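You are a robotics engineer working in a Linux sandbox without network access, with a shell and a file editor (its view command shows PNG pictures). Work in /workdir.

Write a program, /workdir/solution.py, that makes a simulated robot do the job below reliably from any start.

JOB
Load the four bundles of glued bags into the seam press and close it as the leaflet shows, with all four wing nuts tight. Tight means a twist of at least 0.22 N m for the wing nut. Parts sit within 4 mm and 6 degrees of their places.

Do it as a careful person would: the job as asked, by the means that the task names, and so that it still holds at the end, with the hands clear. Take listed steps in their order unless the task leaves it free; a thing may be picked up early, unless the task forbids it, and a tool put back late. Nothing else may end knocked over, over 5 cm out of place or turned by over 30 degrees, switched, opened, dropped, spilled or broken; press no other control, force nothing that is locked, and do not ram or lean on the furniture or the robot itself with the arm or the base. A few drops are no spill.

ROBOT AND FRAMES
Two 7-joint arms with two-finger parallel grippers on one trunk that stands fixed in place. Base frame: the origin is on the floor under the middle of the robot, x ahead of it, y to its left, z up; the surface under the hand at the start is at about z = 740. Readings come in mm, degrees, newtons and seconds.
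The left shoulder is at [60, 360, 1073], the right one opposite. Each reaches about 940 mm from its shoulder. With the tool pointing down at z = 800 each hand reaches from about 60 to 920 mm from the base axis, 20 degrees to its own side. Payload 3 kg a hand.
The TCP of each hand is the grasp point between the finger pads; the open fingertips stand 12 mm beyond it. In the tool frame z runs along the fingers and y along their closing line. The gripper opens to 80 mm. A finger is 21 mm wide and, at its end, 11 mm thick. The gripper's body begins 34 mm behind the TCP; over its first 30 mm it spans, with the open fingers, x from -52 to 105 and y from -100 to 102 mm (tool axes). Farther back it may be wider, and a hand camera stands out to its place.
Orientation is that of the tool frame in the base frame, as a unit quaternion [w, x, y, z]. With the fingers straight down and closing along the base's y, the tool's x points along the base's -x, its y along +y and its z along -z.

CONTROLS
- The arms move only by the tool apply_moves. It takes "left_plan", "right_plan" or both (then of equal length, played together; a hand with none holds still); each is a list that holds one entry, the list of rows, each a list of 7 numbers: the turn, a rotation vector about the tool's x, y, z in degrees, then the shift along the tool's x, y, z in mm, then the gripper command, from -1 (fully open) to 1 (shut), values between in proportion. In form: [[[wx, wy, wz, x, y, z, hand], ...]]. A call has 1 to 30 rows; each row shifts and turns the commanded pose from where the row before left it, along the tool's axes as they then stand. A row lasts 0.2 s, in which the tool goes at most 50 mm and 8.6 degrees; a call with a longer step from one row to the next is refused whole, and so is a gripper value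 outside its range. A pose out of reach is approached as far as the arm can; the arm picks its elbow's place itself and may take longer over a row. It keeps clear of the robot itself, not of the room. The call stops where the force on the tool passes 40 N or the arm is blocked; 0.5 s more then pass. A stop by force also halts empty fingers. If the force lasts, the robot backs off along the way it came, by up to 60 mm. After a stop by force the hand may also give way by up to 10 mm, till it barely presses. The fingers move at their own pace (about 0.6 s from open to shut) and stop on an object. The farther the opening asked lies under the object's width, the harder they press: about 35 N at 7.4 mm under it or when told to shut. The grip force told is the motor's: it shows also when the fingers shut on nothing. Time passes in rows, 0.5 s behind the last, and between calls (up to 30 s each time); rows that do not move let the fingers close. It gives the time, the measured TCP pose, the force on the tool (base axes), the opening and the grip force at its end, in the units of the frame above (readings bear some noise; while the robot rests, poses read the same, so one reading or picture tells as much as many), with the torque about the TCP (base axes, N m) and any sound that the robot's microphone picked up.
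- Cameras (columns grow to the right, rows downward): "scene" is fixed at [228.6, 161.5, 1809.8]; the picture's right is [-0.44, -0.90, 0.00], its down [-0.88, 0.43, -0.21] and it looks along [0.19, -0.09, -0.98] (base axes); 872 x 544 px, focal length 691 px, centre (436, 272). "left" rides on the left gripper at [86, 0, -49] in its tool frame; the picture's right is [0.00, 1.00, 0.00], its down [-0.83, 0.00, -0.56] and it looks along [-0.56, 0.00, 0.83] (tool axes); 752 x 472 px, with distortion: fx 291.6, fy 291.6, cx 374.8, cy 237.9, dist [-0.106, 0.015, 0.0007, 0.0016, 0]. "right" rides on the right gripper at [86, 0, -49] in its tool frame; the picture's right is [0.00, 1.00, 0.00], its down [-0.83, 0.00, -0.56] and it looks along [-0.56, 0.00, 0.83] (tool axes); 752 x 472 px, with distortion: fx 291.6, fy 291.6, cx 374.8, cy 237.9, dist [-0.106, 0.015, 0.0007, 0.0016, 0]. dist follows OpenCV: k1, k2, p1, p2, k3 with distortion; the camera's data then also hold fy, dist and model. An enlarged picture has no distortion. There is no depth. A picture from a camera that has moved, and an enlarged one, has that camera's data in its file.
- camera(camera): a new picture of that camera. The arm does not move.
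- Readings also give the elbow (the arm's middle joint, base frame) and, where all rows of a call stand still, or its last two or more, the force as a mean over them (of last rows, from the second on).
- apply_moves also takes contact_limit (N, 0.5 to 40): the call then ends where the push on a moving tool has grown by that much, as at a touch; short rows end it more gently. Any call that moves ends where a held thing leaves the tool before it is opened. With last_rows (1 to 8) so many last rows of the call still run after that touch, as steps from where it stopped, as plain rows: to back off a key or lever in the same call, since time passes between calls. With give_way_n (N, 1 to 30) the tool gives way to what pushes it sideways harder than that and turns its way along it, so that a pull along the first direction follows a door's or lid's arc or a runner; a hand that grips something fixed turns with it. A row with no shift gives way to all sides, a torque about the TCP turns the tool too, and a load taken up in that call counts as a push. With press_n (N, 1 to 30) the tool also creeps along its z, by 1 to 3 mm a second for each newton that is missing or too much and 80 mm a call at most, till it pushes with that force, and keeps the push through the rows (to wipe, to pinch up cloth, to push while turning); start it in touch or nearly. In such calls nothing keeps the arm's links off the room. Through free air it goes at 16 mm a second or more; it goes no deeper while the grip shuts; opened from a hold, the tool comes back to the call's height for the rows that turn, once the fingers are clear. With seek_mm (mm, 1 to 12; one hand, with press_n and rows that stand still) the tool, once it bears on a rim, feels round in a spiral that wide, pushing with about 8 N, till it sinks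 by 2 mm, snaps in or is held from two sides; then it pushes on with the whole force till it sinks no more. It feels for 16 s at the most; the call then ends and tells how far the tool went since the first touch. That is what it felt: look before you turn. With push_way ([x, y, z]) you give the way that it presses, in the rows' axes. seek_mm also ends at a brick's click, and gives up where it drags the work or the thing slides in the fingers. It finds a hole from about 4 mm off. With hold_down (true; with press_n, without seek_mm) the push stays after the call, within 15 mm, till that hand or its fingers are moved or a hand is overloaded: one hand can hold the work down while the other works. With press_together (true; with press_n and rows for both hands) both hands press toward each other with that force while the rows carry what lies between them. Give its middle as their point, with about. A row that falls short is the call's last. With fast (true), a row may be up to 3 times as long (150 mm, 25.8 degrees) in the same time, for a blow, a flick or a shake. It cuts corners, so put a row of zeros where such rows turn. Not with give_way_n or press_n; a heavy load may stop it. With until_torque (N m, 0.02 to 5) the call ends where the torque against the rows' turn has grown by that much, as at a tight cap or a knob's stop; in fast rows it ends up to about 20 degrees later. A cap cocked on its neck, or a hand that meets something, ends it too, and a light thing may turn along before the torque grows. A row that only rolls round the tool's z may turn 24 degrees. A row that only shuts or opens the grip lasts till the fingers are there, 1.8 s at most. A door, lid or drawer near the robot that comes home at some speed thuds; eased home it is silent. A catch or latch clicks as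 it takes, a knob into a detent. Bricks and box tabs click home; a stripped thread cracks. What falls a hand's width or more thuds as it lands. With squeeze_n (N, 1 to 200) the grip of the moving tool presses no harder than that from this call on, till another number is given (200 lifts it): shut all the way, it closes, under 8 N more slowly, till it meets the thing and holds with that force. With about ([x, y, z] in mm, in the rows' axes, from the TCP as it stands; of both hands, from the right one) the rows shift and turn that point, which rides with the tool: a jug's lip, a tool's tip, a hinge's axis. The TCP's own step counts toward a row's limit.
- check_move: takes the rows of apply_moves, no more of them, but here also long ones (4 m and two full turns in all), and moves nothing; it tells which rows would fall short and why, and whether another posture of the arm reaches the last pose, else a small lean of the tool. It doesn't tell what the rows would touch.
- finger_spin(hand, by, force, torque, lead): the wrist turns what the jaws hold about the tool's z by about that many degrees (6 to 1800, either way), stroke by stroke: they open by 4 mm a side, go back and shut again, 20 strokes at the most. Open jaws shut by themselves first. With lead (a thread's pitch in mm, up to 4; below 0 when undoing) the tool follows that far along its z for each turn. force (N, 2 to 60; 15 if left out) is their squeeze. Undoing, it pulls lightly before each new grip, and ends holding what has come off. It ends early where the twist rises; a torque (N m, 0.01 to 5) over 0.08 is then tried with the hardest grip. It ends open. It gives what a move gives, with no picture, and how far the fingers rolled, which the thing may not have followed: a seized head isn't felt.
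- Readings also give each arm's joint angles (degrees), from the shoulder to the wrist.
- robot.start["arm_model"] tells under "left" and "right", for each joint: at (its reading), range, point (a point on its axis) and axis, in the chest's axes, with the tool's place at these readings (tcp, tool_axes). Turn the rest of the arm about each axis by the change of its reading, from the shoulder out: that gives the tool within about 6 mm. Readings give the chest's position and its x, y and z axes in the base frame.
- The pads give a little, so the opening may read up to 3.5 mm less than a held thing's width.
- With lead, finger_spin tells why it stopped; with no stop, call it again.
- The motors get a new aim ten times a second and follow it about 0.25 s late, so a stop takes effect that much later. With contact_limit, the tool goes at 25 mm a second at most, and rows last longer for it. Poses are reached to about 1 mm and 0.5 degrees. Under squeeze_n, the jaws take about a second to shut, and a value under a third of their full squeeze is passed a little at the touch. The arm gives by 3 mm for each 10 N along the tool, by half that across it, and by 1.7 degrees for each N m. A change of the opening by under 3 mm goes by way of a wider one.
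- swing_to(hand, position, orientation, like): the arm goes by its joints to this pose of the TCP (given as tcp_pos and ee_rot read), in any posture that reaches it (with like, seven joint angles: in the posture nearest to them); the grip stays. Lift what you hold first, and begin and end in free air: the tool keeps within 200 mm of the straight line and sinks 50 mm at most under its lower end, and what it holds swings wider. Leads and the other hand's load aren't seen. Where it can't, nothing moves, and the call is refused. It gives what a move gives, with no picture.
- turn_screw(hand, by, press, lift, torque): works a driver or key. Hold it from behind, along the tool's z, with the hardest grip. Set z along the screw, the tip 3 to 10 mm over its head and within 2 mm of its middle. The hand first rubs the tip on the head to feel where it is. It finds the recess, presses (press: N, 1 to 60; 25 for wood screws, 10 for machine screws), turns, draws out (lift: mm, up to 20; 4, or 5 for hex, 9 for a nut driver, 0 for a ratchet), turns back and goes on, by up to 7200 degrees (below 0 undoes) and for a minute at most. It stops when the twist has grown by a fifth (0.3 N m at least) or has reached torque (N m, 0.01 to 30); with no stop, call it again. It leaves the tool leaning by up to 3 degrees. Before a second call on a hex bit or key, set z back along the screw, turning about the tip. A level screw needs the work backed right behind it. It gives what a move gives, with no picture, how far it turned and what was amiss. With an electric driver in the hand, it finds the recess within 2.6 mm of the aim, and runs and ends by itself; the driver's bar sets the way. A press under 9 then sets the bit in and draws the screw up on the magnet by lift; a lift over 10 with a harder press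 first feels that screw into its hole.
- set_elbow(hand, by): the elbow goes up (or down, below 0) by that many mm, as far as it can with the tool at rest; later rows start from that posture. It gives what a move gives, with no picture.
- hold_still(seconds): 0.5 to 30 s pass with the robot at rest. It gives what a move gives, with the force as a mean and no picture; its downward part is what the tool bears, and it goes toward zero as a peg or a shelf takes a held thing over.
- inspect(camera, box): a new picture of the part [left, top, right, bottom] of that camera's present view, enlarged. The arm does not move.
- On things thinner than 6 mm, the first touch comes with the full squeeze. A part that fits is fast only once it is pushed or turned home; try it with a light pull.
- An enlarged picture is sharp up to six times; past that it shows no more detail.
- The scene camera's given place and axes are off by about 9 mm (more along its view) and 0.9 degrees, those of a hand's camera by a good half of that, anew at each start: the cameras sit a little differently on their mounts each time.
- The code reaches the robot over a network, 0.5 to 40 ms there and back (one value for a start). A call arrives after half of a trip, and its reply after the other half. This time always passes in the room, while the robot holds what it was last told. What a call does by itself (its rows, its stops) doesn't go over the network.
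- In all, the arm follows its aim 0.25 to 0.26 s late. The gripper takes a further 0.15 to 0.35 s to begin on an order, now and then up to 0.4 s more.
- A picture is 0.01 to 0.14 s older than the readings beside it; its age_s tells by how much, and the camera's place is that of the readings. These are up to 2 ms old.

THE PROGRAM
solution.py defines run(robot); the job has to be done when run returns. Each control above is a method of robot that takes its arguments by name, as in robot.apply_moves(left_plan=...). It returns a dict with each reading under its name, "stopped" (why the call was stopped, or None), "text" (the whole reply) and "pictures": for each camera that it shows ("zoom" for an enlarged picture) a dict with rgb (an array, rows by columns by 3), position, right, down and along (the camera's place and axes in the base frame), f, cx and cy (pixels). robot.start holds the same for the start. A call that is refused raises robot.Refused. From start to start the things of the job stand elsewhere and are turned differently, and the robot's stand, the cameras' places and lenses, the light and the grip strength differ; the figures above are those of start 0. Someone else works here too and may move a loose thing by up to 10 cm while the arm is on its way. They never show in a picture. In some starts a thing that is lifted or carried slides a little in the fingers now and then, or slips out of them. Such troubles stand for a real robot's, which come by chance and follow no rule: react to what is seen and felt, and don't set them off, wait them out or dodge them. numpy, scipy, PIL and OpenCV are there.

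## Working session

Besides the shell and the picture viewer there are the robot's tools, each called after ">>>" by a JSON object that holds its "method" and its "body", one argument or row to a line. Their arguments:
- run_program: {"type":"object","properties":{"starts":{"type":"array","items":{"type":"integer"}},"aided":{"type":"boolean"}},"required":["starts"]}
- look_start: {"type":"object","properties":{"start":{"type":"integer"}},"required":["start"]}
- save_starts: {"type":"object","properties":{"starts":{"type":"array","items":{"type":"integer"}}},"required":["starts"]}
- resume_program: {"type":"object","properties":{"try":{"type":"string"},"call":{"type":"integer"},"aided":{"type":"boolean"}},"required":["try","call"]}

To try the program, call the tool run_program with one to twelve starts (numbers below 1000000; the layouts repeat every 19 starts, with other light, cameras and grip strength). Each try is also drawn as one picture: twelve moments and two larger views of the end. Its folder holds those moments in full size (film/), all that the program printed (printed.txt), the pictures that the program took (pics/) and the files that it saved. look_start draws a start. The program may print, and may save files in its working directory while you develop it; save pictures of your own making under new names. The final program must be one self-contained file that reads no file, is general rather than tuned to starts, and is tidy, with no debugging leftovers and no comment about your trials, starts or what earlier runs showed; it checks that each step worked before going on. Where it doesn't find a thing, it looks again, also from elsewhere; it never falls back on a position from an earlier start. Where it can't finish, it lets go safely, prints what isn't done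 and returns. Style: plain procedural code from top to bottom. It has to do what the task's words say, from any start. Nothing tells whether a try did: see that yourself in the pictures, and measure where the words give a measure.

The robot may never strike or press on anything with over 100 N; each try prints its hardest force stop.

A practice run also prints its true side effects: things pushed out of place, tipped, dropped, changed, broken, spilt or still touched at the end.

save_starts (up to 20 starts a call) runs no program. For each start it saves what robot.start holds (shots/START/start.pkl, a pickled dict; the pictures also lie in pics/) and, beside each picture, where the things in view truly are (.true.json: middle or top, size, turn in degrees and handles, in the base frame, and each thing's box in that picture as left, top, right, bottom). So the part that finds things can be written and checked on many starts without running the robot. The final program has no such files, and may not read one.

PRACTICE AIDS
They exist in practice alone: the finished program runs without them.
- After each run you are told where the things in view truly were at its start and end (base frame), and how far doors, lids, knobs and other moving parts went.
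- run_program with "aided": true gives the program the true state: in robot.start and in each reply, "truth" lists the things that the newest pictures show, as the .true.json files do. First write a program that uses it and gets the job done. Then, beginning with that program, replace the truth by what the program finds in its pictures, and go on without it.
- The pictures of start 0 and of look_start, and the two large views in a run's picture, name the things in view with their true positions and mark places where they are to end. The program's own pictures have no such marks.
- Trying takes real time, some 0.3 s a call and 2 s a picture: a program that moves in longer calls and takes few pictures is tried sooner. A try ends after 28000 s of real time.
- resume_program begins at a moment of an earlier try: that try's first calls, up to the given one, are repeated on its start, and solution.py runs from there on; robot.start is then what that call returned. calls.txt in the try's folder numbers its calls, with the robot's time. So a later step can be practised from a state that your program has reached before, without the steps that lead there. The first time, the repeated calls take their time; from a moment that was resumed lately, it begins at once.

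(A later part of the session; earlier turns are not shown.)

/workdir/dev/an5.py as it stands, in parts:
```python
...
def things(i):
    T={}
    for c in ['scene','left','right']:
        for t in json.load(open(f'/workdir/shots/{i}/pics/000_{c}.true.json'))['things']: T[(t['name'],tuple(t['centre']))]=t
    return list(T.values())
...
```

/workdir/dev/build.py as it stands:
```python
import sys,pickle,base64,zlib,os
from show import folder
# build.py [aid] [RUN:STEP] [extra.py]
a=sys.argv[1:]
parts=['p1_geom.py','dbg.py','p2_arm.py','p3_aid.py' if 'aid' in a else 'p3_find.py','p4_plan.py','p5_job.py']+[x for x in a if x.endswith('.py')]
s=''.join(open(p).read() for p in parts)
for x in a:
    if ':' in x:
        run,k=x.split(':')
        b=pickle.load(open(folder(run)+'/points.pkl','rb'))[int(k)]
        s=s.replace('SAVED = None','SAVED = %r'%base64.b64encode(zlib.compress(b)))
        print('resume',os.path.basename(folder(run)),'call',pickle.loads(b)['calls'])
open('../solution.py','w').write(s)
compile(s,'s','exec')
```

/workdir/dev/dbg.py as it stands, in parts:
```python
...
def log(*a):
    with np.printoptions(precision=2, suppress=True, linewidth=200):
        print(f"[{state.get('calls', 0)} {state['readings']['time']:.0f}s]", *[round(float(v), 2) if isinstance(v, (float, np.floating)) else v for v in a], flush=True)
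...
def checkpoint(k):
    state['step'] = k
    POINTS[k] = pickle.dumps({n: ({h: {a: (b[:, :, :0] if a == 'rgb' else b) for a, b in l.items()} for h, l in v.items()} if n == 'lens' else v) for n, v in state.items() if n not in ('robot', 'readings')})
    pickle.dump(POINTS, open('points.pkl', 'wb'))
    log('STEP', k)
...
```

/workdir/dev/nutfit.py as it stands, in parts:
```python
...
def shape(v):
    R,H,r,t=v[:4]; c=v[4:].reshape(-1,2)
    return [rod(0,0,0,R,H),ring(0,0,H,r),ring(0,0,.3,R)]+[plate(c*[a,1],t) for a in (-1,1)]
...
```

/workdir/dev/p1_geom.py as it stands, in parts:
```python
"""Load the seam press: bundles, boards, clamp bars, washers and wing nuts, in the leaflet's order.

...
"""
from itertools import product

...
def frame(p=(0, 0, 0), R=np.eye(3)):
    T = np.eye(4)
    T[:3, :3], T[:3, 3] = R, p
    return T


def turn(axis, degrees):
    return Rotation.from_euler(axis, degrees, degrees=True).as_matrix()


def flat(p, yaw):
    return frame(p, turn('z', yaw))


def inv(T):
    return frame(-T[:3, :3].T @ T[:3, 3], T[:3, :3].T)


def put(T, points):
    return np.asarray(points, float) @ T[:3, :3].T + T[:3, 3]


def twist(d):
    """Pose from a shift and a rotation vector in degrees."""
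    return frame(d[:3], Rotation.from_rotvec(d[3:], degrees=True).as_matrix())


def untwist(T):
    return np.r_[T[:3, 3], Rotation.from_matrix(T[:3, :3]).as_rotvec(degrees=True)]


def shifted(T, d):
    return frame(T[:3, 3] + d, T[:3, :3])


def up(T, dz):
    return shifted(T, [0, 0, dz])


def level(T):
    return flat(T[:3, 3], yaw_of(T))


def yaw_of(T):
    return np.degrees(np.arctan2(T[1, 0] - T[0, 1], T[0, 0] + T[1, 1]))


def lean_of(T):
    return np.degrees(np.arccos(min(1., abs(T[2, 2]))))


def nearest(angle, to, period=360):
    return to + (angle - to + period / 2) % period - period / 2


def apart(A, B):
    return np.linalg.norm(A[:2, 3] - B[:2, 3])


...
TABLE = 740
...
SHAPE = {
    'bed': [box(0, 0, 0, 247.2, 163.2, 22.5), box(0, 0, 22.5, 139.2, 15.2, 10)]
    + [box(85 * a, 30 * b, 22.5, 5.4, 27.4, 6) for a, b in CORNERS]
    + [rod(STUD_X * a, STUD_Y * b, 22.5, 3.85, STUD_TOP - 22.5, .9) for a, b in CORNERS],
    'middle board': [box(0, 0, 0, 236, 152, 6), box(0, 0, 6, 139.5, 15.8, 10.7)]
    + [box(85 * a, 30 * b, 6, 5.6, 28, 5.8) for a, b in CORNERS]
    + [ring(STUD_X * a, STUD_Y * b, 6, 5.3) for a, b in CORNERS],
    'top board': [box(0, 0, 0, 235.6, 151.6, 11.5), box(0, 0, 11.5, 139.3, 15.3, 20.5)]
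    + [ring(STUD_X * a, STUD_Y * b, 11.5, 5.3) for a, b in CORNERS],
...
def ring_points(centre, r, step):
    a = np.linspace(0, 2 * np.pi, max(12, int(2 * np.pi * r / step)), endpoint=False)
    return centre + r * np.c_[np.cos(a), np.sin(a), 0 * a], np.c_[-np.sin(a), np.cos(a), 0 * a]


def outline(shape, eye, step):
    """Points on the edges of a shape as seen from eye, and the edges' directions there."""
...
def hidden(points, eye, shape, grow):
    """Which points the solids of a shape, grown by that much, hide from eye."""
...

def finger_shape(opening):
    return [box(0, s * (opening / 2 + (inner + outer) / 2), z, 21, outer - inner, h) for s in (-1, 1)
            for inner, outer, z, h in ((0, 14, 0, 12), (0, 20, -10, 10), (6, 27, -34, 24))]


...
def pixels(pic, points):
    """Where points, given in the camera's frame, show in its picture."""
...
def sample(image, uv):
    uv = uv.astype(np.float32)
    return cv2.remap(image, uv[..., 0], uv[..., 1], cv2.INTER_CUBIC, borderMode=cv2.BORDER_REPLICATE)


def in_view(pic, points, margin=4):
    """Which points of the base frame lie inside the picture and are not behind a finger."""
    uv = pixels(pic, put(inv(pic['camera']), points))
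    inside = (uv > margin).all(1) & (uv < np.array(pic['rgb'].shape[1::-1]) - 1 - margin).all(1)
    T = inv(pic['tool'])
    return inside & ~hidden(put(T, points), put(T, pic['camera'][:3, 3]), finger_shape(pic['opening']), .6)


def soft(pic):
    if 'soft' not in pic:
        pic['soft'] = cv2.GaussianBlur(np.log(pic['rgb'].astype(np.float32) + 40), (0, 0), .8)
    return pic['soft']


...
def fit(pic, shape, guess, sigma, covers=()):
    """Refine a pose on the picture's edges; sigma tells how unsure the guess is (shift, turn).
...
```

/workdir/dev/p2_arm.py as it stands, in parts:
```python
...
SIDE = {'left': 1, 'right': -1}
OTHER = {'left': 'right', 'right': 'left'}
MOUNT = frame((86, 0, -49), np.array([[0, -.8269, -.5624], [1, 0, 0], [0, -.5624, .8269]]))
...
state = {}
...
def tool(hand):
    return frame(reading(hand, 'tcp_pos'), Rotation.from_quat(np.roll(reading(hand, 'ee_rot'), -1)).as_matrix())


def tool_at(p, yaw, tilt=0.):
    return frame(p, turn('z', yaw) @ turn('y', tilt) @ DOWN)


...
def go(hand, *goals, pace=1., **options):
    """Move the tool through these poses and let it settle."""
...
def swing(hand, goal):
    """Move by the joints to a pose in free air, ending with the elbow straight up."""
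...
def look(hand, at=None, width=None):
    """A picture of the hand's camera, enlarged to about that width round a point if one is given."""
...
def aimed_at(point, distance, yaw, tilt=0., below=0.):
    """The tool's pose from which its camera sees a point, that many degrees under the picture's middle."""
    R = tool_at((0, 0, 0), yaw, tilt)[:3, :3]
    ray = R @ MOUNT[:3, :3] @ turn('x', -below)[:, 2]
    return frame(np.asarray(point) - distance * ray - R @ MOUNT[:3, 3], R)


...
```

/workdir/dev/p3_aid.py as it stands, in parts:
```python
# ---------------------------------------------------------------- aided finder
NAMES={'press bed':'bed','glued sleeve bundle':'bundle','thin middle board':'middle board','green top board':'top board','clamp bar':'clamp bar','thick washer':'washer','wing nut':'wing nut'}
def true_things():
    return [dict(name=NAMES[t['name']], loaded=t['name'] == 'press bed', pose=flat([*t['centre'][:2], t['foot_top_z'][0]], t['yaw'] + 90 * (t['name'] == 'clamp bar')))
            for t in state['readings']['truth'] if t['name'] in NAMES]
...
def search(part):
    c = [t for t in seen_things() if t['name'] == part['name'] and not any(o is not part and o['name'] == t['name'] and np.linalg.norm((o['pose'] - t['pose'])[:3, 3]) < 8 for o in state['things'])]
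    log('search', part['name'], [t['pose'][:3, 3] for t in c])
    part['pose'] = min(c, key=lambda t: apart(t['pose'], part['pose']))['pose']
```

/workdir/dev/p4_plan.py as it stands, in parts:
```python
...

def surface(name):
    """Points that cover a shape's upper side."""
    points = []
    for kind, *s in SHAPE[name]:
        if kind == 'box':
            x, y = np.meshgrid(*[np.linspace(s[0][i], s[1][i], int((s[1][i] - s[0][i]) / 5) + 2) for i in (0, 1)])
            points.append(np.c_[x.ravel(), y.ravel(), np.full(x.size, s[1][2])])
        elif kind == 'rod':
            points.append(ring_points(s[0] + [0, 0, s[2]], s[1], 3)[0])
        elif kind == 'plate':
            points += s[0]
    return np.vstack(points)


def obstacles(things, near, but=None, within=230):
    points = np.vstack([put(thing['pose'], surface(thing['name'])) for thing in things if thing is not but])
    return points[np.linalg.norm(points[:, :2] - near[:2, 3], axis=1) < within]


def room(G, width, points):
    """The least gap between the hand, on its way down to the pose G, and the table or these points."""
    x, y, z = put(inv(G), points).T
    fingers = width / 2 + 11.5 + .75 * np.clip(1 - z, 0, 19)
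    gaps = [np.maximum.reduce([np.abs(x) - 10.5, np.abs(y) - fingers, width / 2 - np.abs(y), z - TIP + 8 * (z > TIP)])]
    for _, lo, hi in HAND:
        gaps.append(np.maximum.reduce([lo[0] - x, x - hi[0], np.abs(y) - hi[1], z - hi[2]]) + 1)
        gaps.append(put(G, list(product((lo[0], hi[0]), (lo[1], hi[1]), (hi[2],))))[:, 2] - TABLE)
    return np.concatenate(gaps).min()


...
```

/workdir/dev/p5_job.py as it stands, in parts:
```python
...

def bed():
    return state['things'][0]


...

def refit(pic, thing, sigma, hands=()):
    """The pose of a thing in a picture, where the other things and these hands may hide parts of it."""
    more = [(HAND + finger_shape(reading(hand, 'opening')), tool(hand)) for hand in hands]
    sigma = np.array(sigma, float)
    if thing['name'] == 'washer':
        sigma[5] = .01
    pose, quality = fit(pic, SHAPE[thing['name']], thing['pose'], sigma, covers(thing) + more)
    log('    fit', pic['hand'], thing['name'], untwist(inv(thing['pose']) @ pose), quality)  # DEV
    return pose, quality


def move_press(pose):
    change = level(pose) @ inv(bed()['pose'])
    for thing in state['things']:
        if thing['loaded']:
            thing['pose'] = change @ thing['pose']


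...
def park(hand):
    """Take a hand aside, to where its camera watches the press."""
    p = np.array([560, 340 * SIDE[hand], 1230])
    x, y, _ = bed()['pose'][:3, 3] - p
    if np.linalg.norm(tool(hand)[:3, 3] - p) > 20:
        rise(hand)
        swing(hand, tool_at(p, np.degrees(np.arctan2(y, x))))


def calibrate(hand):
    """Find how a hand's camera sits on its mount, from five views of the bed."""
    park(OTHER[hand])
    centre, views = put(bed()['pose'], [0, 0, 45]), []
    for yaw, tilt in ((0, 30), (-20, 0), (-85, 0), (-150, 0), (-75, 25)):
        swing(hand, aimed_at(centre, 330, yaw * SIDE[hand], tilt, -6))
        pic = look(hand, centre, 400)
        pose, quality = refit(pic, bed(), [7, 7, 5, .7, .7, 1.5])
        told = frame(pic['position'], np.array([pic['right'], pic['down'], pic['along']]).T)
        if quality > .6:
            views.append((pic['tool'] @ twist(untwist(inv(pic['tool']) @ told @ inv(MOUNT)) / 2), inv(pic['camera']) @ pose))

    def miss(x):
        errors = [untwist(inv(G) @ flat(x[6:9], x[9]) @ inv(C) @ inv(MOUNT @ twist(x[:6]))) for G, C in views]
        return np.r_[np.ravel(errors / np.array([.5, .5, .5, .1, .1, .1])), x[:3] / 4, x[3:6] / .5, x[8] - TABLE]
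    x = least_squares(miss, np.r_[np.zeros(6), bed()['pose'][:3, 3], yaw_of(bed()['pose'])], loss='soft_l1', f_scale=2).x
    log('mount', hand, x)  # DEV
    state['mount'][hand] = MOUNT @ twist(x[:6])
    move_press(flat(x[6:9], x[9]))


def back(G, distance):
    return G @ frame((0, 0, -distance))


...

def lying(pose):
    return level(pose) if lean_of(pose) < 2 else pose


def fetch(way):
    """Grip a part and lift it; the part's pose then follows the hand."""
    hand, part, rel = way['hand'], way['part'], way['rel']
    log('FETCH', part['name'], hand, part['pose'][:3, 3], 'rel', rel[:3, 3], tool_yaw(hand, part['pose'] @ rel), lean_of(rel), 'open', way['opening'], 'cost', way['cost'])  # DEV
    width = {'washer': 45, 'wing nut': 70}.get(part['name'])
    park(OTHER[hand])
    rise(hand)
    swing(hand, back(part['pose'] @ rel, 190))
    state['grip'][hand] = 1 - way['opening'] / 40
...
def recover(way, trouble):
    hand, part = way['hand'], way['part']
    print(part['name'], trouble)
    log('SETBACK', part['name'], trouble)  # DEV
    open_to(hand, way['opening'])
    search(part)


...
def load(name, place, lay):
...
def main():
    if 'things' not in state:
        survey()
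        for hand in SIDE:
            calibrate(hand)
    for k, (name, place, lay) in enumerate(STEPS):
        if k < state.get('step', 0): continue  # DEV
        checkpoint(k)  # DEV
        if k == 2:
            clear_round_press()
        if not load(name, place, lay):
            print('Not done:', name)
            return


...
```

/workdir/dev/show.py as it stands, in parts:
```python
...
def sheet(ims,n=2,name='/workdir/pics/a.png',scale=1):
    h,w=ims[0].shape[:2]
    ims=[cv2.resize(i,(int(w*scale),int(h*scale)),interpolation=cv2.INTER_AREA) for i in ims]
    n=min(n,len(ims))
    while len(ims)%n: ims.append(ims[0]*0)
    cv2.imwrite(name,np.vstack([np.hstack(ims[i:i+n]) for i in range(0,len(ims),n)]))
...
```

View /workdir/pics/a.png

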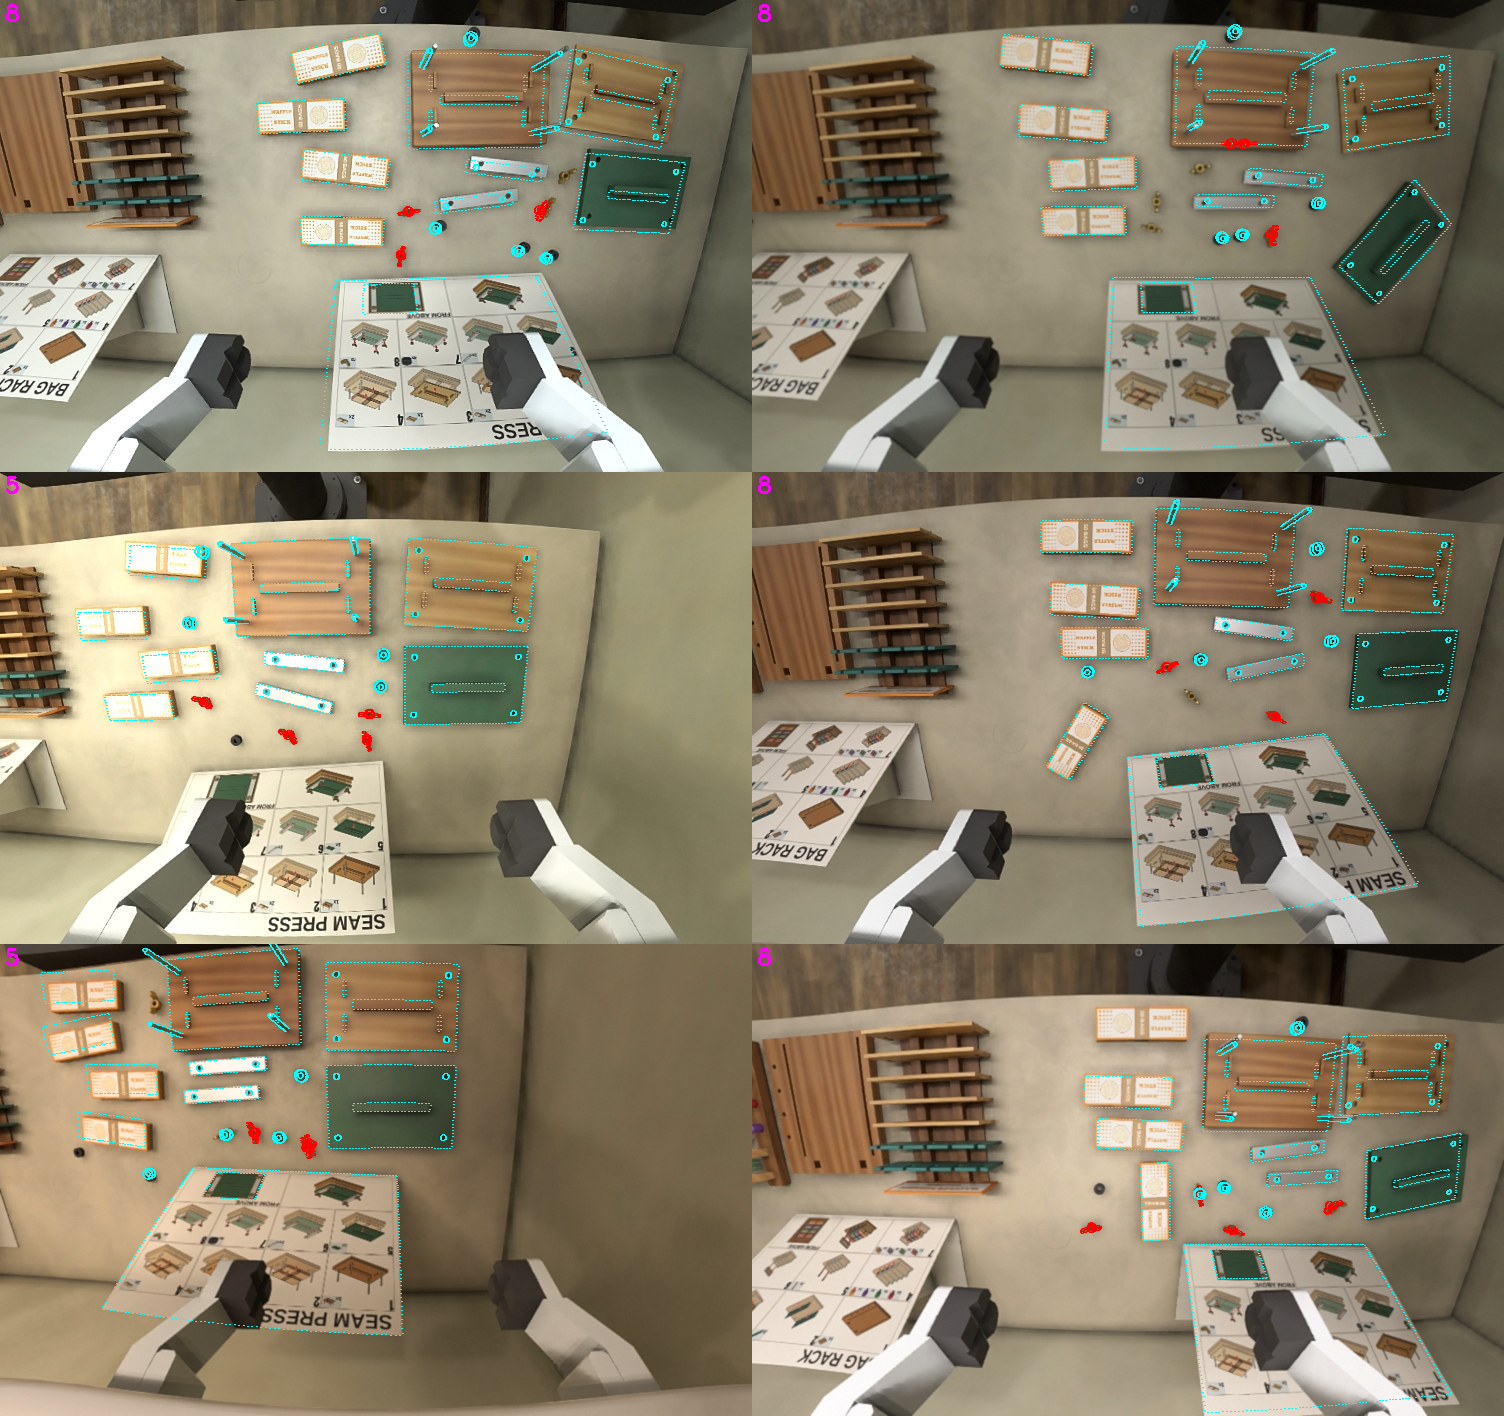

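```bash
cd /workdir/dev; export OMP_NUM_THREADS=1; cat > p3_find.py <<'E'


# ---------------------------------------------------------------- finding things

COUNT = {'bed': 1, 'leaflet': 1, 'top board': 1, 'middle board': 1, 'clamp bar': 2, 'bundle': 4, 'wing nut': 4, 'washer': 4}
SMALL = ('washer', 'wing nut')
# Colour beside the table's, in logarithms: (0 brightness, 1 red over green or 2 green over blue), least, most.
TINT = {'bed': (1, .02, 1), 'leaflet': (2, -1, .1), 'top board': (1, -1, -.17), 'middle board': (1, -.05, .2),
        'bundle': (0, 0, 2), 'clamp bar': (2, -1, -.02), 'wing nut': (2, .06, 2), 'washer': (0, -4, -.3)}
WORKTOP = np.array([[160., -520], [880, 640]])
VIEWS = [('left', 560, 260, 1230), ('right', 560, -220, 1230), ('left', 470, 90, 1180), ('right', 440, -90, 1180),
         ('left', 660, 150, 1200), ('right', 660, -110, 1200)]


def bed():
    return state['things'][0]


def covers(but=None):
    return [(SHAPE[thing['name']], thing['pose']) for thing in state['things'] if thing is not but]


def missing(name):
    return COUNT[name] - sum(thing['name'] == name for thing in state['things'])


def grid(area, z, cell):
    x, y = np.meshgrid(*[np.arange(lo, hi, cell) for lo, hi in area.T], indexing='ij')
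    return np.stack([x, y, np.full(x.shape, float(z))], 2)


def from_above(pic, image, points):
    """An image of the camera, laid out on a grid of points; and where the camera sees that grid."""
    uv = pixels(pic, put(inv(pic['camera']), points.reshape(-1, 3))).reshape(*points.shape[:2], 2)
    few = points[::3, ::3]
    seen = in_view(pic, few.reshape(-1, 3)).reshape(few.shape[:2]).astype(np.uint8)
    return sample(image, uv), cv2.resize(seen, points.shape[1::-1], interpolation=cv2.INTER_NEAREST) > 0


def tints(rgb):
    return np.log(rgb + 10.) @ np.array([[0, 1, 0], [1, -1, 1], [0, 0, -1]])


def colour(pic, points):
    points = points[in_view(pic, points)]
    if not len(points):
        return np.full(3, np.nan)
    return tints(np.median(sample(pic['rgb'], pixels(pic, put(inv(pic['camera']), points))[None])[0], 0))


def table_colour(pic):
    return colour(pic, grid(np.array([[260, -400], [760, 500]]), TABLE, 10).reshape(-1, 3))


def has_colour(pic, name, pose):
    channel, least, most = TINT[name]
    return least < (colour(pic, put(pose, surface(name) * [.85, .85, 1])) - table_colour(pic))[channel] < most


def peaks(score, apart_by, count):
    found = np.argwhere(score == cv2.dilate(score, np.ones((apart_by, apart_by))))
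    return found[np.argsort(-score[tuple(found.T)].astype(float))[:count]]


def edge_maps(pic, points):
    """How clearly an edge runs in each of eight directions, if what the picture shows lies on that grid."""
    image, seen = from_above(pic, soft(pic), points)
    gx, gy = cv2.Sobel(image, -1, 0, 1) / 8, cv2.Sobel(image, -1, 1, 0) / 8
    xx, xy, yy = [np.einsum('ijk,ijk->ij', a, b) for a, b in ((gx, gx), (gx, gy), (gy, gy))]
    across = [np.sqrt(np.abs(xx * np.sin(a) ** 2 - xy * np.sin(2 * a) + yy * np.cos(a) ** 2)) for a in np.arange(8) * np.pi / 8]
    maps = [np.where(seen, np.maximum(across[k] - across[k - 4], 0) / (across[k] + .04), .2) for k in range(8)]
    return [(255 * cv2.GaussianBlur(m, (0, 0), .7)).astype(np.uint8) for m in maps]


def guesses(pic, area, cell, name, rests, count):
    """The likeliest poses of a thing in an area, by sliding and turning its outline over the picture's edges."""
    found, maps = [], {}
    margin = int(np.linalg.norm(surface(name), axis=1).max() / cell) + 2
    nx, ny = grid(area, 0, cell).shape[:2]
    for rest in rests:
        eye = put(inv(rest), [0, 0, 1e4])
        points, along = outline(SHAPE[name], eye, 1.5 * cell)
        seen = ~hidden(points, eye, SHAPE[name], -.2) & (np.abs(along @ rest[2, :3]) < .9) & (put(rest, points)[:, 2] < rest[2, 3] + 112)
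        some = slice(None, None, 1 + seen.sum() // 130)
        points, along = put(rest, points[seen][some]), along[seen][some] @ rest[:3, :3].T
        heights = 2.5 * cell * np.rint(points[:, 2] / cell / 2.5)
        for z in set(heights) - set(maps):
            maps[z] = edge_maps(pic, grid(area + cell * margin * np.array([[-1], [1]]), z, cell))
        step = np.degrees(2 * cell / np.linalg.norm(points[:, :2], axis=1).max())
        best, best_yaw = np.zeros((nx, ny), np.uint16), np.zeros((nx, ny))
        for yaw in np.arange(-20, 20, step) if name == 'leaflet' else np.arange(0, 360 if lean_of(rest) > 1 else 180, step):
            cells = np.rint(points @ turn('z', yaw).T / cell).astype(int) + margin
            ways = np.rint((np.degrees(np.arctan2(along[:, 1], along[:, 0])) + yaw) / 22.5).astype(int) % 8
            score = np.zeros((nx, ny), np.uint16)
            for (i, j, _), z, way in zip(cells, heights, ways):
                score += maps[z][way][i:i + nx, j:j + ny]
            best_yaw[score > best] = yaw
            best = np.maximum(best, score)
        found += [(best[i, j] / len(points), flat((*(area[0] + cell * np.array([i, j])), 0), best_yaw[i, j]) @ rest)
                  for i, j in peaks(best, 15, count)]
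    return [pose for _, pose in sorted(found, key=lambda pair: -pair[0])[:count]]


def resting(name, z, about_x=0., about_y=0.):
    """The pose of a thing, leaning so, that has its middle over the origin and its lowest point at that height."""
    R = turn('y', about_y) @ turn('x', about_x)
    points = surface(name) @ R.T
    return frame(np.r_[-(points.max(0) + points.min(0))[:2] / 2, z - points[:, 2].min()], R)


def middle(name, pose):
    return put(pose, (surface(name).min(0) + surface(name).max(0)) / 2)


def blobs(pic, area, name, count):
    """Where a picture shows spots of a small part's size and colour: their places on the table or on other things."""
    points = grid(area, TABLE + 10, 1.5)
    image, seen = from_above(pic, pic['rgb'], points)
    light, red, yellow = np.moveaxis(tints(image) - table_colour(pic), 2, 0).astype(np.float32)
    like = np.clip(yellow - 2 * np.abs(red - .08), 0, .6) if name == 'wing nut' else np.clip(-light - 2 * np.maximum(yellow, 0), 0, 1.2) / 2
    score = np.where(seen, cv2.GaussianBlur(like, (0, 0), 3) - cv2.GaussianBlur(like, (0, 0), 10), 0)
    tops, eye, found = obstacles(state['things'], pic['camera'], None, np.inf), pic['camera'][:3, 3], []
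    for i, j in peaks(score, 15, count):
        ray = points[i, j] + np.arange(120, -1, -2)[:, None] * (eye - points[i, j]) / (eye[2] - TABLE - 10)
        floor = np.array([tops[near, 2].max(initial=TABLE) for near in cKDTree(tops[:, :2]).query_ball_point(ray[:, :2], 4)])
        k = np.argmax(ray[:, 2] <= floor + 10.01)
        if score[i, j] > .05:
            found.append(np.r_[ray[k, :2], floor[k]])
    return found


def taken(name, pose):
    """Whether a thing in that pose would lie where a known thing is."""
    for thing in state['things']:
        solid = surface(thing['name'])
        inside = put(inv(thing['pose']) @ pose, surface(name) * .8 + [0, 0, 1])
        top = SHAPE[thing['name']][0][2][2] if thing['name'] not in SMALL else solid[:, 2].max()
        if ((inside > np.r_[solid.min(0)[:2], -300]) & (inside < np.r_[solid.max(0)[:2], top + 2])).all(1).mean() > .4:
            return True
    return False


def best_fit(pic, name, poses, sigma):
    fits = [fit(pic, SHAPE[name], pose, sigma, covers()) for pose in poses]
    log('    spot', name, [round(float(q), 2) for _, q in fits], max(fits, key=lambda pair: pair[1])[0][:3, 3], lean_of(max(fits, key=lambda pair: pair[1])[0]))  # DEV
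    return max(fits, key=lambda pair: pair[1])


def around(point, reach):
    return point[:2] + reach * np.array([[-1.], [1]])


def confirm(pic, name, pose, quality):
    if quality > .72 and in_view(pic, put(pose, surface(name))).mean() > .6 and has_colour(pic, name, pose) and not taken(name, pose):
        state['things'].append(dict(name=name, pose=pose if name == 'leaflet' else lying(pose), loaded=name == 'bed'))


def spot(pic, name, fallen):
    """Add the things of a kind that a picture shows, each confirmed in an enlarged picture."""
    points = grid(WORKTOP, TABLE, 10).reshape(-1, 3)
    points = points[in_view(pic, points), :2]
    area, tries = np.array([points.min(0), points.max(0)]), missing(name) + 2
    if name in SMALL:
        for point in blobs(pic, area, name, 12):
            upright = shifted(resting(name, 0), point)
            if missing(name) and tries and not taken(name, upright):
                tries -= 1
                zoom = look(pic['hand'], point + [0, 0, 10], 130)
                poses = guesses(zoom, around(point, 14), .6, name, [resting(name, point[2])], 2)
                if fallen:
                    poses += guesses(zoom, around(point, 14), .6, name, [resting(name, point[2], *lean) for lean in TOPPLED[name]], 3)
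                confirm(pic, name, *best_fit(zoom, name, poses, [1, 1, 1.5] + 3 * [6 if fallen else 1.5]))
        return
    rests = [flat((0, 0, z), 0) @ frame(R=turn('y', -60 * (name == 'leaflet'))) for z in TABLE + np.arange(0, 115 if fallen else 1, 14)]
    for pose in guesses(pic, area, 2.5, name, rests, 12 * len(rests)):
        if missing(name) and tries and not taken(name, pose) and has_colour(pic, name, pose):
            tries -= 1
            zoom = look(pic['hand'], middle(name, pose), 3 * np.ptp(surface(name)[:, :2]))
            pose, quality = best_fit(zoom, name, [pose], [3, 3, 4, 1, 1, 2])
            if fallen and quality < .85:
                rests = [resting(name, z, *lean) for z in TABLE + np.arange(0, 100, 14) for lean in TILTED]
                pose, quality = best_fit(zoom, name, [pose] + guesses(zoom, around(pose[:3, 3], 30), 2, name, rests, 6), [3, 3, 6, 5, 4, 2])
            confirm(pic, name, pose, quality)


TOPPLED = {'washer': [(90, 0), (25, 0)], 'wing nut': [(90, 18), (90, -18), (115, 0), (180, 0), (30, 0), (0, 30)]}
TILTED = list(product((-30, -15, 0, 15, 30), (-24, -12, 0, 12, 24)))


def lying(pose):
    return level(pose) if lean_of(pose) < 2.5 and pose[2, 2] > 0 else pose


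def move_press(pose):
    change = level(pose) @ inv(bed()['pose'])
    for thing in state['things']:
        if thing['loaded']:
            thing['pose'] = change @ thing['pose']


def rise(hand, z=TABLE + 210):
    if tool(hand)[2, 3] < z - 10:
        go(hand, up(tool(hand), z - tool(hand)[2, 3]))


def park(hand):
    """Take a hand aside, to where its camera watches the press."""
    p = np.array([560, 340 * SIDE[hand], 1230])
    x, y, _ = (bed()['pose'][:3, 3] if state['things'] else [0, 0, 0]) - p
    if np.linalg.norm(tool(hand)[:3, 3] - p) > 20:
        rise(hand)
        swing(hand, tool_at(p, np.degrees(np.arctan2(y, x))))


def overview(hand, *point):
    if apart(tool(OTHER[hand]), frame(point)) < 420 or tool(OTHER[hand])[2, 3] < 1150:
        park(OTHER[hand])
    rise(hand)
    swing(hand, tool_at(point, 0, 20))
    return look(hand)


def find_press(pic):
    """Find the press anew by its uppermost board; tells whether the picture shows it."""
    board = [thing for thing in state['things'] if thing['loaded'] and thing['name'] in ('bed', 'middle board', 'top board')]
    board = max(board, key=lambda thing: thing['pose'][2, 3])
    old, name = board['pose'], board['name']
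    for again in (False, True):
        for pose in guesses(pic, around(old[:3, 3], 130), 2.5, name, [flat((0, 0, old[2, 3]), 0)], 3) if again else [old]:
            pose = flat(pose[:3, 3], nearest(yaw_of(pose), yaw_of(old), 180))
            move_press(pose @ inv(board['pose']) @ bed()['pose'])
            pose, quality = fit(look(pic['hand'], middle(name, pose), 420), SHAPE[name], pose, [3, 3, 1.5, .3, .3, 1.5], covers(board))
            log('    press', name, untwist(inv(old) @ pose), quality)  # DEV
            move_press(level(pose if quality > .7 else old) @ inv(board['pose']) @ bed()['pose'])
            if quality > .7:
                return True
    return False


def survey():
    """Find the press and all loose things, from one place after the other till none is missing."""
    last_seen = [thing for thing in state['things'] if not thing['loaded']]
    state['things'] = [thing for thing in state['things'] if thing['loaded']]
    press_found = False
    for hand, x, y, z in VIEWS:
        wide = overview(hand, x, y, z)
        press_found = press_found or find_press(wide)
        tiles = [look(hand, [near, y + 25 * SIDE[hand], TABLE], 760) for near in (x - 180, x + 100)]
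        for pic, thing in product(tiles + [wide], last_seen):
            if missing(thing['name']) and not taken(thing['name'], thing['pose']) and (pic is wide) == (thing['name'] == 'leaflet'):
                pose, quality = fit(pic, SHAPE[thing['name']], thing['pose'], [1.5, 1.5, 1, .3, .3, 1], covers())
                confirm(pic, thing['name'], pose, quality - .1)
        for name, pic in product(COUNT, tiles + [wide]):
            if missing(name) and (pic is wide) == (name in ('leaflet', 'top board', 'middle board')):
                spot(pic, name, bool(last_seen) and name != 'leaflet')
        log('  survey', hand, {name: missing(name) for name in COUNT if missing(name)})  # DEV
        if press_found and not any(map(missing, COUNT)):
            break


def calibrate(hand):
    """Find how a hand's camera sits on its mount, from five views of the bed."""
    park(OTHER[hand])
    centre, views = put(bed()['pose'], [0, 0, 45]), []
    for yaw, tilt in ((0, 30), (-20, 0), (-85, 0), (-150, 0), (-75, 25)):
        swing(hand, aimed_at(centre, 330, yaw * SIDE[hand], tilt, -6))
        pic = look(hand, centre, 400)
        pose, quality = fit(pic, SHAPE['bed'], bed()['pose'], [8, 8, 6, .7, .7, 1.5])
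        told = frame(pic['position'], np.array([pic['right'], pic['down'], pic['along']]).T)
        log('    cal', untwist(inv(bed()['pose']) @ pose), quality)  # DEV
        if quality > .7:
            views.append((pic['tool'] @ twist(untwist(inv(pic['tool']) @ told @ inv(MOUNT)) / 2), inv(pic['camera']) @ pose))

    def miss(x):
        errors = [untwist(inv(G) @ flat(x[6:9], x[9]) @ inv(C) @ inv(MOUNT @ twist(x[:6]))) for G, C in views]
        return np.r_[np.ravel(errors / np.array([.5, .5, .5, .1, .1, .1])), x[:3] / 4, x[3:6] / .5, x[8] - TABLE]
    x = least_squares(miss, np.r_[np.zeros(6), bed()['pose'][:3, 3], yaw_of(bed()['pose'])], loss='soft_l1', f_scale=2).x
    log('mount', hand, x)  # DEV
    state['mount'][hand] = MOUNT @ twist(x[:6])
    move_press(flat(x[6:9], x[9]))


def get_ready():
    state['things'] = []
    for hand in SIDE:
        rise(hand, TABLE + 330)
    for view in VIEWS:
        if missing('bed'):
            spot(overview(*view), 'bed', False)
    for hand in SIDE:
        calibrate(hand)
    survey()
    state['table'] = cv2.convexHull(obstacles(state['things'], np.eye(4), None, np.inf)[:, :2].astype(np.float32))
E
python - <<'E'
s=open('p5_job.py').read()
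def cut(s,a,b):
    i=s.index(a); j=s.index(b,i); return s[:i]+s[j:]
s=cut(s,'def bed():','def refit(')
s=cut(s,'def move_press(','def back(')
s=cut(s,'def lying(','def fetch(')
s=s.replace("""        survey()
        for hand in SIDE:
            calibrate(hand)
""","""        get_ready()
""").replace("    search(part)\n","    survey()\n")
open('p5_job.py','w').write(s)
s=open('p4_plan.py').read()
a=s.index('def surface('); b=s.index('def room(')
surf='''@cache
def surface(name):
    """Points that cover a shape's upper side and mark the rim of its underside."""
    points = []
    for kind, *s in SHAPE[name]:
        if kind == 'box':
            x, y = np.meshgrid(*[np.linspace(s[0][i], s[1][i], int((s[1][i] - s[0][i]) / 5) + 2) for i in (0, 1)])
            points += [np.c_[x.ravel(), y.ravel(), np.full(x.size, s[1][2])], list(product(*zip(s[0], s[1])))]
        elif kind == 'rod':
            points += [ring_points(s[0] + [0, 0, z], s[1], 3)[0] for z in (0, s[2])]
        elif kind == 'plate':
            points += s[0]
    return np.vstack(points)


def obstacles(things, near, but=None, within=230):
    points = np.vstack([np.empty((0, 3))] + [put(thing['pose'], surface(thing['name'])) for thing in things if thing is not but])
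    return points[np.linalg.norm(points[:, :2] - near[:2, 3], axis=1) < within]


'''
s=s[:a]+s[b:]
open('p4_plan.py','w').write(s)
s=open('p1_geom.py').read()
s=s.replace('def finger_shape(',surf+'def finger_shape(').replace('from itertools','from functools import cache\nfrom itertools')
open('p1_geom.py','w').write(s)
s=open('dbg.py').read()
s+='''
NAMES={'press bed':'bed','glued sleeve bundle':'bundle','thin middle board':'middle board','green top board':'top board','clamp bar':'clamp bar','thick washer':'washer','wing nut':'wing nut'}
'''
open('dbg.py','w').write(s)
E
cat > x3.py <<'E'

def main():
    get_ready()
    checkpoint(0)
E
cat > tsurv.py <<'E'
import sys,glob,pickle,re,numpy as np
from p1_geom import *
L=pickle.load(open('layouts.pkl','rb'))
for d in sorted(glob.glob(f'/workdir/runs/{int(sys.argv[1]):03d}_*')):
    i=int(d.split('start')[1])%19
    S=pickle.load(open(d+'/state.pkl','rb')); txt=open(d+'/printed.txt').read()
    err=lambda n,T:min([apart(T,W) for m,W in L[i] if m==n] or [-1])
    e=[err(t['name'],t['pose']) for t in S['things']]
    print(d[-12:],i,len(S['things']),len(L[i]),'calls',S['calls'],re.findall(r'real (\d+)',txt),'surveys',txt.count('  survey'),'med',round(np.median(e),1),[(t['name'],t['pose'][:3,3].round().tolist(),round(x)) for t,x in zip(S['things'],e) if x>4 or abs(t['pose'][2,3]-740)>3.5])
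E
python build.py x3.py
```

```text
(no output)
```

>>> {"method": "run_program", "body": {
  "starts": [4,11]
}}

```text
start 4: the program ran to its end; ended at 76 s after 74 calls; force stops 0; side effects: none; picture: runs/022_start4/film.png
truly, at the start (base frame, mm): press bed middle [383.0, -10.0, 794.0], turned -90.0 degrees; glued sleeve bundle middle [304.0, -358.0, 749.0], turned -98.0 degrees; glued sleeve bundle middle [419.0, -329.0, 749.0], turned -96.0 degrees; thin middle board middle [371.0, 311.0, 748.0], turned -79.0 degrees; glued sleeve bundle middle [510.0, -278.0, 749.0], turned -88.0 degrees; glued sleeve bundle middle [603.0, -297.0, 749.0], turned -90.0 degrees; green top board middle [657.0, 359.0, 756.0], turned -38.0 degrees; clamp bar middle [522.0, 85.0, 746.0], turned -3.0 degrees; clamp bar middle [568.0, -10.0, 746.0], turned 0.0 degrees; thick washer middle [636.0, 11.0, 744.0], turned 175.0 degrees; thick washer middle [267.0, -28.0, 744.0], turned -52.0 degrees; thick washer middle [643.0, -30.0, 744.0], turned 83.0 degrees; thick washer middle [571.0, 164.0, 744.0], turned -147.0 degrees; wing nut middle [503.0, -77.0, 751.0], turned 109.0 degrees; wing nut middle [635.0, 73.0, 751.0], turned 177.0 degrees; wing nut middle [617.0, -166.0, 751.0], turned -104.0 degrees
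truly, at the end (base frame, mm): press bed middle [383.0, -10.0, 794.0], turned -90.0 degrees; glued sleeve bundle middle [304.0, -358.0, 749.0], turned -98.0 degrees; glued sleeve bundle middle [419.0, -329.0, 749.0], turned -96.0 degrees; thin middle board middle [371.0, 311.0, 748.0], turned -79.0 degrees; glued sleeve bundle middle [510.0, -278.0, 749.0], turned -88.0 degrees; glued sleeve bundle middle [603.0, -297.0, 749.0], turned -90.0 degrees; green top board middle [657.0, 359.0, 756.0], turned -38.0 degrees; clamp bar middle [522.0, 85.0, 746.0], turned -3.0 degrees; clamp bar middle [568.0, -10.0, 746.0], turned 0.0 degrees; thick washer middle [636.0, 11.0, 744.0], turned 175.0 degrees; thick washer middle [267.0, -28.0, 744.0], turned -52.0 degrees; thick washer middle [643.0, -30.0, 744.0], turned 83.0 degrees; thick washer middle [571.0, 164.0, 744.0], turned -147.0 degrees; wing nut middle [503.0, -77.0, 751.0], turned 109.0 degrees; wing nut middle [635.0, 73.0, 751.0], turned 177.0 degrees; wing nut middle [617.0, -166.0, 751.0], turned -104.0 degrees
[7 10s]     spot bed [0.99] [383.35  -1.2  737.19] 0.39
[10 14s]     cal [-0.54 -0.05  4.05  0.21 -0.6  -0.3 ] 0.99
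[13 17s]     cal [-1.8  -2.25  3.95  0.05 -0.28 -0.07] 0.97
[16 20s]     cal [-8.05 -8.4   4.92 -0.29 -0.06  0.01] 0.96
[19 24s]     cal [-14.98  -3.28   3.45  -0.31   0.19   0.12] 0.99
[22 28s]     cal [-8.07 -7.55  4.47 -0.13 -0.38 -0.24] 0.94
[22 28s] mount left [ -5.24  -2.01   1.12  -0.17  -0.49   0.15 383.34 -10.06 739.58  89.83]
[27 38s]     cal [ 4.2  -3.52 -0.4   0.16  0.06  0.42] 0.99
[30 41s]     cal [ 4.21 -4.06  0.58 -0.07  0.38  0.29] 0.94
[33 45s]     cal [ 4.91  4.45  1.42 -0.33  0.05  0.32] 0.94
[36 48s]     cal [-2.18  5.77  0.53 -0.29 -0.3   0.3 ] 0.96
[39 52s]     cal [ 4.28  3.09 -1.61 -0.11  0.18  0.34] 0.98
[39 52s] mount right [ -4.87  -4.26  -2.39  -0.09   0.08   0.54 382.97 -10.97 740.08  89.74]
[45 61s]     press bed [ 4.16  3.17 -0.86  0.12 -0.08 -0.03] 0.91
[48 61s]     spot leaflet [1.0] [723.11 -39.05 740.49] 59.82
[49 61s]     spot top board [0.98] [656.11 360.66 739.8 ] 0.23
[50 61s]     spot middle board [1.0] [368.91 314.23 739.14] 0.32
[51 61s]     spot clamp bar [1.0] [519.32  87.54 738.36] 0.06
[52 61s]     spot clamp bar [1.0] [564.94  -7.86 738.23] 0.2
[53 61s]     spot bundle [0.43] [548.09  -9.3  740.6 ] 0.07
[54 61s]     spot bundle [0.43] [557.43  77.45 739.96] 0.0
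[55 61s]     spot bundle [0.45] [503.61  95.87 739.26] 0.08
[56 61s]     spot bundle [0.29] [495.81   1.16 738.88] 0.1
[57 61s]     spot bundle [0.28] [555.87  52.45 740.16] 0.03
[58 61s]     spot wing nut [0.83, 0.39] [ 612.61 -162.22  740.42] 0.18
[59 61s]     spot wing nut [0.94, 0.28] [ 561.78 -153.69  739.99] 0.19
[60 61s]     spot wing nut [0.91] [499.49 -73.69 740.17] 0.54
[61 61s]     spot wing nut [0.93, 0.33] [632.48  74.89 739.9 ] 0.81
[62 61s]     spot washer [0.99] [639.41 -27.65 739.27] 0.59
[63 61s]     spot washer [0.97, 0.14] [633.39  13.36 739.54] 0.61
[64 61s]     spot washer [1.0, 0.11] [264.12 -23.66 739.75] 0.51
[65 61s]     spot washer [0.98, 0.1] [568.91 166.05 739.22] 0.15
[65 61s]   survey left {'bundle': 4}
[71 76s]     spot bundle [1.0] [ 602.11 -296.24  739.88] 0.13
[72 76s]     spot bundle [1.0] [ 510.25 -276.52  739.48] 0.1
[73 76s]     spot bundle [0.9] [ 421.82 -327.97  739.61] 0.23
[74 76s]     spot bundle [0.99] [ 302.13 -354.28  737.71] 0.21
[74 76s]   survey right {}
[74 76s] STEP 0
real 84.35220098495483

start 11: the program ran to its end; ended at 78 s after 78 calls; force stops 0; side effects: none; picture: runs/022_start11/film.png
truly, at the start (base frame, mm): press bed middle [421.0, 129.0, 794.0], turned -90.0 degrees; glued sleeve bundle middle [355.0, -132.0, 749.0], turned -98.0 degrees; glued sleeve bundle middle [462.0, -266.0, 749.0], turned 88.0 degrees; thin middle board middle [412.0, 434.0, 748.0], turned -92.0 degrees; glued sleeve bundle middle [548.0, -128.0, 749.0], turned -87.0 degrees; glued sleeve bundle middle [636.0, -232.0, 749.0], turned 92.0 degrees; green top board middle [596.0, 434.0, 756.0], turned -89.0 degrees; clamp bar middle [551.0, 127.0, 746.0], turned -6.0 degrees; clamp bar middle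 [622.0, 103.0, 746.0], turned -15.0 degrees; thick washer middle [599.0, 271.0, 744.0], turned 42.0 degrees; thick washer middle [538.0, 276.0, 744.0], turned 129.0 degrees; thick washer middle [712.0, -27.0, 744.0], turned -101.0 degrees; thick washer middle [473.0, -98.0, 744.0], turned -170.0 degrees; wing nut middle [707.0, 244.0, 751.0], turned -160.0 degrees; wing nut middle [653.0, 250.0, 751.0], turned 86.0 degrees; wing nut middle [698.0, 86.0, 751.0], turned 46.0 degrees
truly, at the end (base frame, mm): press bed middle [421.0, 129.0, 794.0], turned -90.0 degrees; glued sleeve bundle middle [355.0, -132.0, 749.0], turned -98.0 degrees; glued sleeve bundle middle [462.0, -266.0, 749.0], turned 88.0 degrees; thin middle board middle [412.0, 434.0, 748.0], turned -92.0 degrees; glued sleeve bundle middle [548.0, -128.0, 749.0], turned -87.0 degrees; glued sleeve bundle middle [636.0, -232.0, 749.0], turned 92.0 degrees; green top board middle [596.0, 434.0, 756.0], turned -89.0 degrees; clamp bar middle [551.0, 127.0, 746.0], turned -6.0 degrees; clamp bar middle [622.0, 103.0, 746.0], turned -15.0 degrees; thick washer middle [599.0, 271.0, 744.0], turned 42.0 degrees; thick washer middle [538.0, 276.0, 744.0], turned 129.0 degrees; thick washer middle [712.0, -27.0, 744.0], turned -101.0 degrees; thick washer middle [473.0, -98.0, 744.0], turned -170.0 degrees; wing nut middle [707.0, 244.0, 751.0], turned -160.0 degrees; wing nut middle [653.0, 250.0, 751.0], turned 86.0 degrees; wing nut middle [698.0, 86.0, 751.0], turned 46.0 degrees
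     cal [-3.92  0.88  3.94 -0.18  0.49 -0.32] 0.94
[19 25s]     cal [-4.73  5.45  4.08  0.43  0.31 -0.19] 0.98
[22 29s]     cal [-4.28  0.33  4.03 -0.28  0.23 -0.26] 0.97
[22 29s] mount left [ -0.7   -0.88   1.04   0.42  -0.28   0.22 421.1  129.75 739.57  89.69]
[27 39s]     cal [ 4.08  2.54  9.72 -0.16 -0.49  0.38] 0.96
[30 42s]     cal [ 0.29  7.25  6.97 -0.15 -0.55  0.48] 0.89
[33 46s]     cal [-8.73  5.05  7.37  0.2  -0.1   0.33] 0.94
[36 50s]     cal [-7.94 -4.93  7.77  0.19  0.32  0.44] 0.89
[39 53s]     cal [-2.43  4.36 10.1   0.47 -0.36  0.32] 0.93
[39 53s] mount right [ -0.92   3.     9.5    0.11  -0.51   0.1  420.98 128.06 740.04  89.79]
[45 62s]     press bed [ 0.6  -0.59 -1.1  -0.03  0.02  0.01] 0.93
[48 62s]     spot leaflet [1.0] [768.86  66.1  741.4 ] 60.01
[49 62s]     spot top board [0.99] [596.97 431.05 743.6 ] 0.19
[50 62s]     spot middle board [1.0] [413.67 433.83 737.97] 0.26
[51 62s]     spot clamp bar [1.0] [551.85 125.54 738.01] 0.16
[52 62s]     spot clamp bar [1.0] [622.32 101.27 738.22] 0.23
[53 62s]     spot bundle [0.62] [536.09 134.14 738.98] 0.14
[54 62s]     spot bundle [1.0] [ 546.61 -126.76  742.22] 0.65
[55 62s]     spot bundle [0.73] [333.36  82.5  739.47] 0.05
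[56 62s]     spot bundle [0.6] [536.07 134.11 738.94] 0.15
[57 62s]     spot wing nut [0.9, 0.31] [628.15 -86.33 740.47] 0.51
[58 62s]     spot wing nut [0.88, 0.29] [653.87 248.   740.  ] 0.32
[59 62s]     spot wing nut [0.27, 0.27] [268.73 245.49 740.75] 0.29
[60 62s]     spot wing nut [0.02, 0.0] [198.98 310.65 740.02] 0.0
[61 62s]     spot wing nut [0.97, 0.3] [698.63  84.44 740.03] 0.39
[62 62s]     spot wing nut [0.25, 0.09] [195.8  279.29 740.24] 0.03
[63 62s]     spot wing nut [0.95, 0.33] [698.54  84.35 740.1 ] 0.34
[64 62s]     spot wing nut [0.86, 0.34] [707.79 242.65 740.1 ] 0.73
[65 62s]     spot washer [0.98, 0.09] [600.11 269.83 739.57] 0.89
[66 62s]     spot washer [0.99, 0.46] [472.96 -98.41 739.66] 0.55
[67 62s]     spot washer [0.99, 0.07] [539.31 274.62 739.67] 0.48
[68 62s]     spot washer [0.31, 0.28] [293.65 452.34 740.25] 0.06
[69 62s]     spot washer [0.36, 0.21] [292.6  199.   740.13] 0.28
[70 62s]     spot washer [0.28, 0.15] [291.94 177.78 739.98] 0.24
[71 62s]     spot washer [0.99] [712.47 -28.29 739.7 ] 0.57
[71 62s]   survey left {'bundle': 2}
[77 78s]     spot bundle [0.93] [ 465.46 -263.55  738.51] 0.1
[78 78s]     spot bundle [0.94] [ 632.82 -230.45  738.56] 0.1
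[78 78s]   survey right {}
[78 78s] STEP 0
real 88.39935350418091
```

```bash
cd /workdir/dev; export OMP_NUM_THREADS=1; python tsurv.py 22; python - <<'E'
from show import *
P={p['call']:p for p in load(21)}
ims=[]
for c,(u,v) in ((296,(345,230)),(298,(380,150)),(315,(385,330)),(337,(400,230)),(339,(385,140)),(424,(376,236))):
    im=P[c]['rgb'][max(v-120,0):max(v-120,0)+240,u-120:u+120,::-1]
    ims.append(cv2.resize(im,None,fx=2,fy=2,interpolation=cv2.INTER_CUBIC))
sheet(ims,3)
E
```

```text
/022_start11 11 18 16 calls 78 ['88'] surveys 2 med 1.8 [('top board', [597.0, 431.0, 744.0], 3), ('bundle', [333.0, 82.0, 739.0], 216), ('wing nut', [628.0, -86.0, 740.0], 186), ('bundle', [465.0, -264.0, 739.0], 4)]
s/022_start4 4 18 16 calls 74 ['84'] surveys 2 med 3.7 [('bed', [380.0, -7.0, 739.0], 5), ('wing nut', [613.0, -162.0, 740.0], 6), ('wing nut', [562.0, -154.0, 740.0], 57), ('wing nut', [499.0, -74.0, 740.0], 5), ('washer', [639.0, -28.0, 739.0], 4), ('washer', [264.0, -24.0, 740.0], 5), ('bundle', [302.0, -354.0, 738.0], 4)]
```

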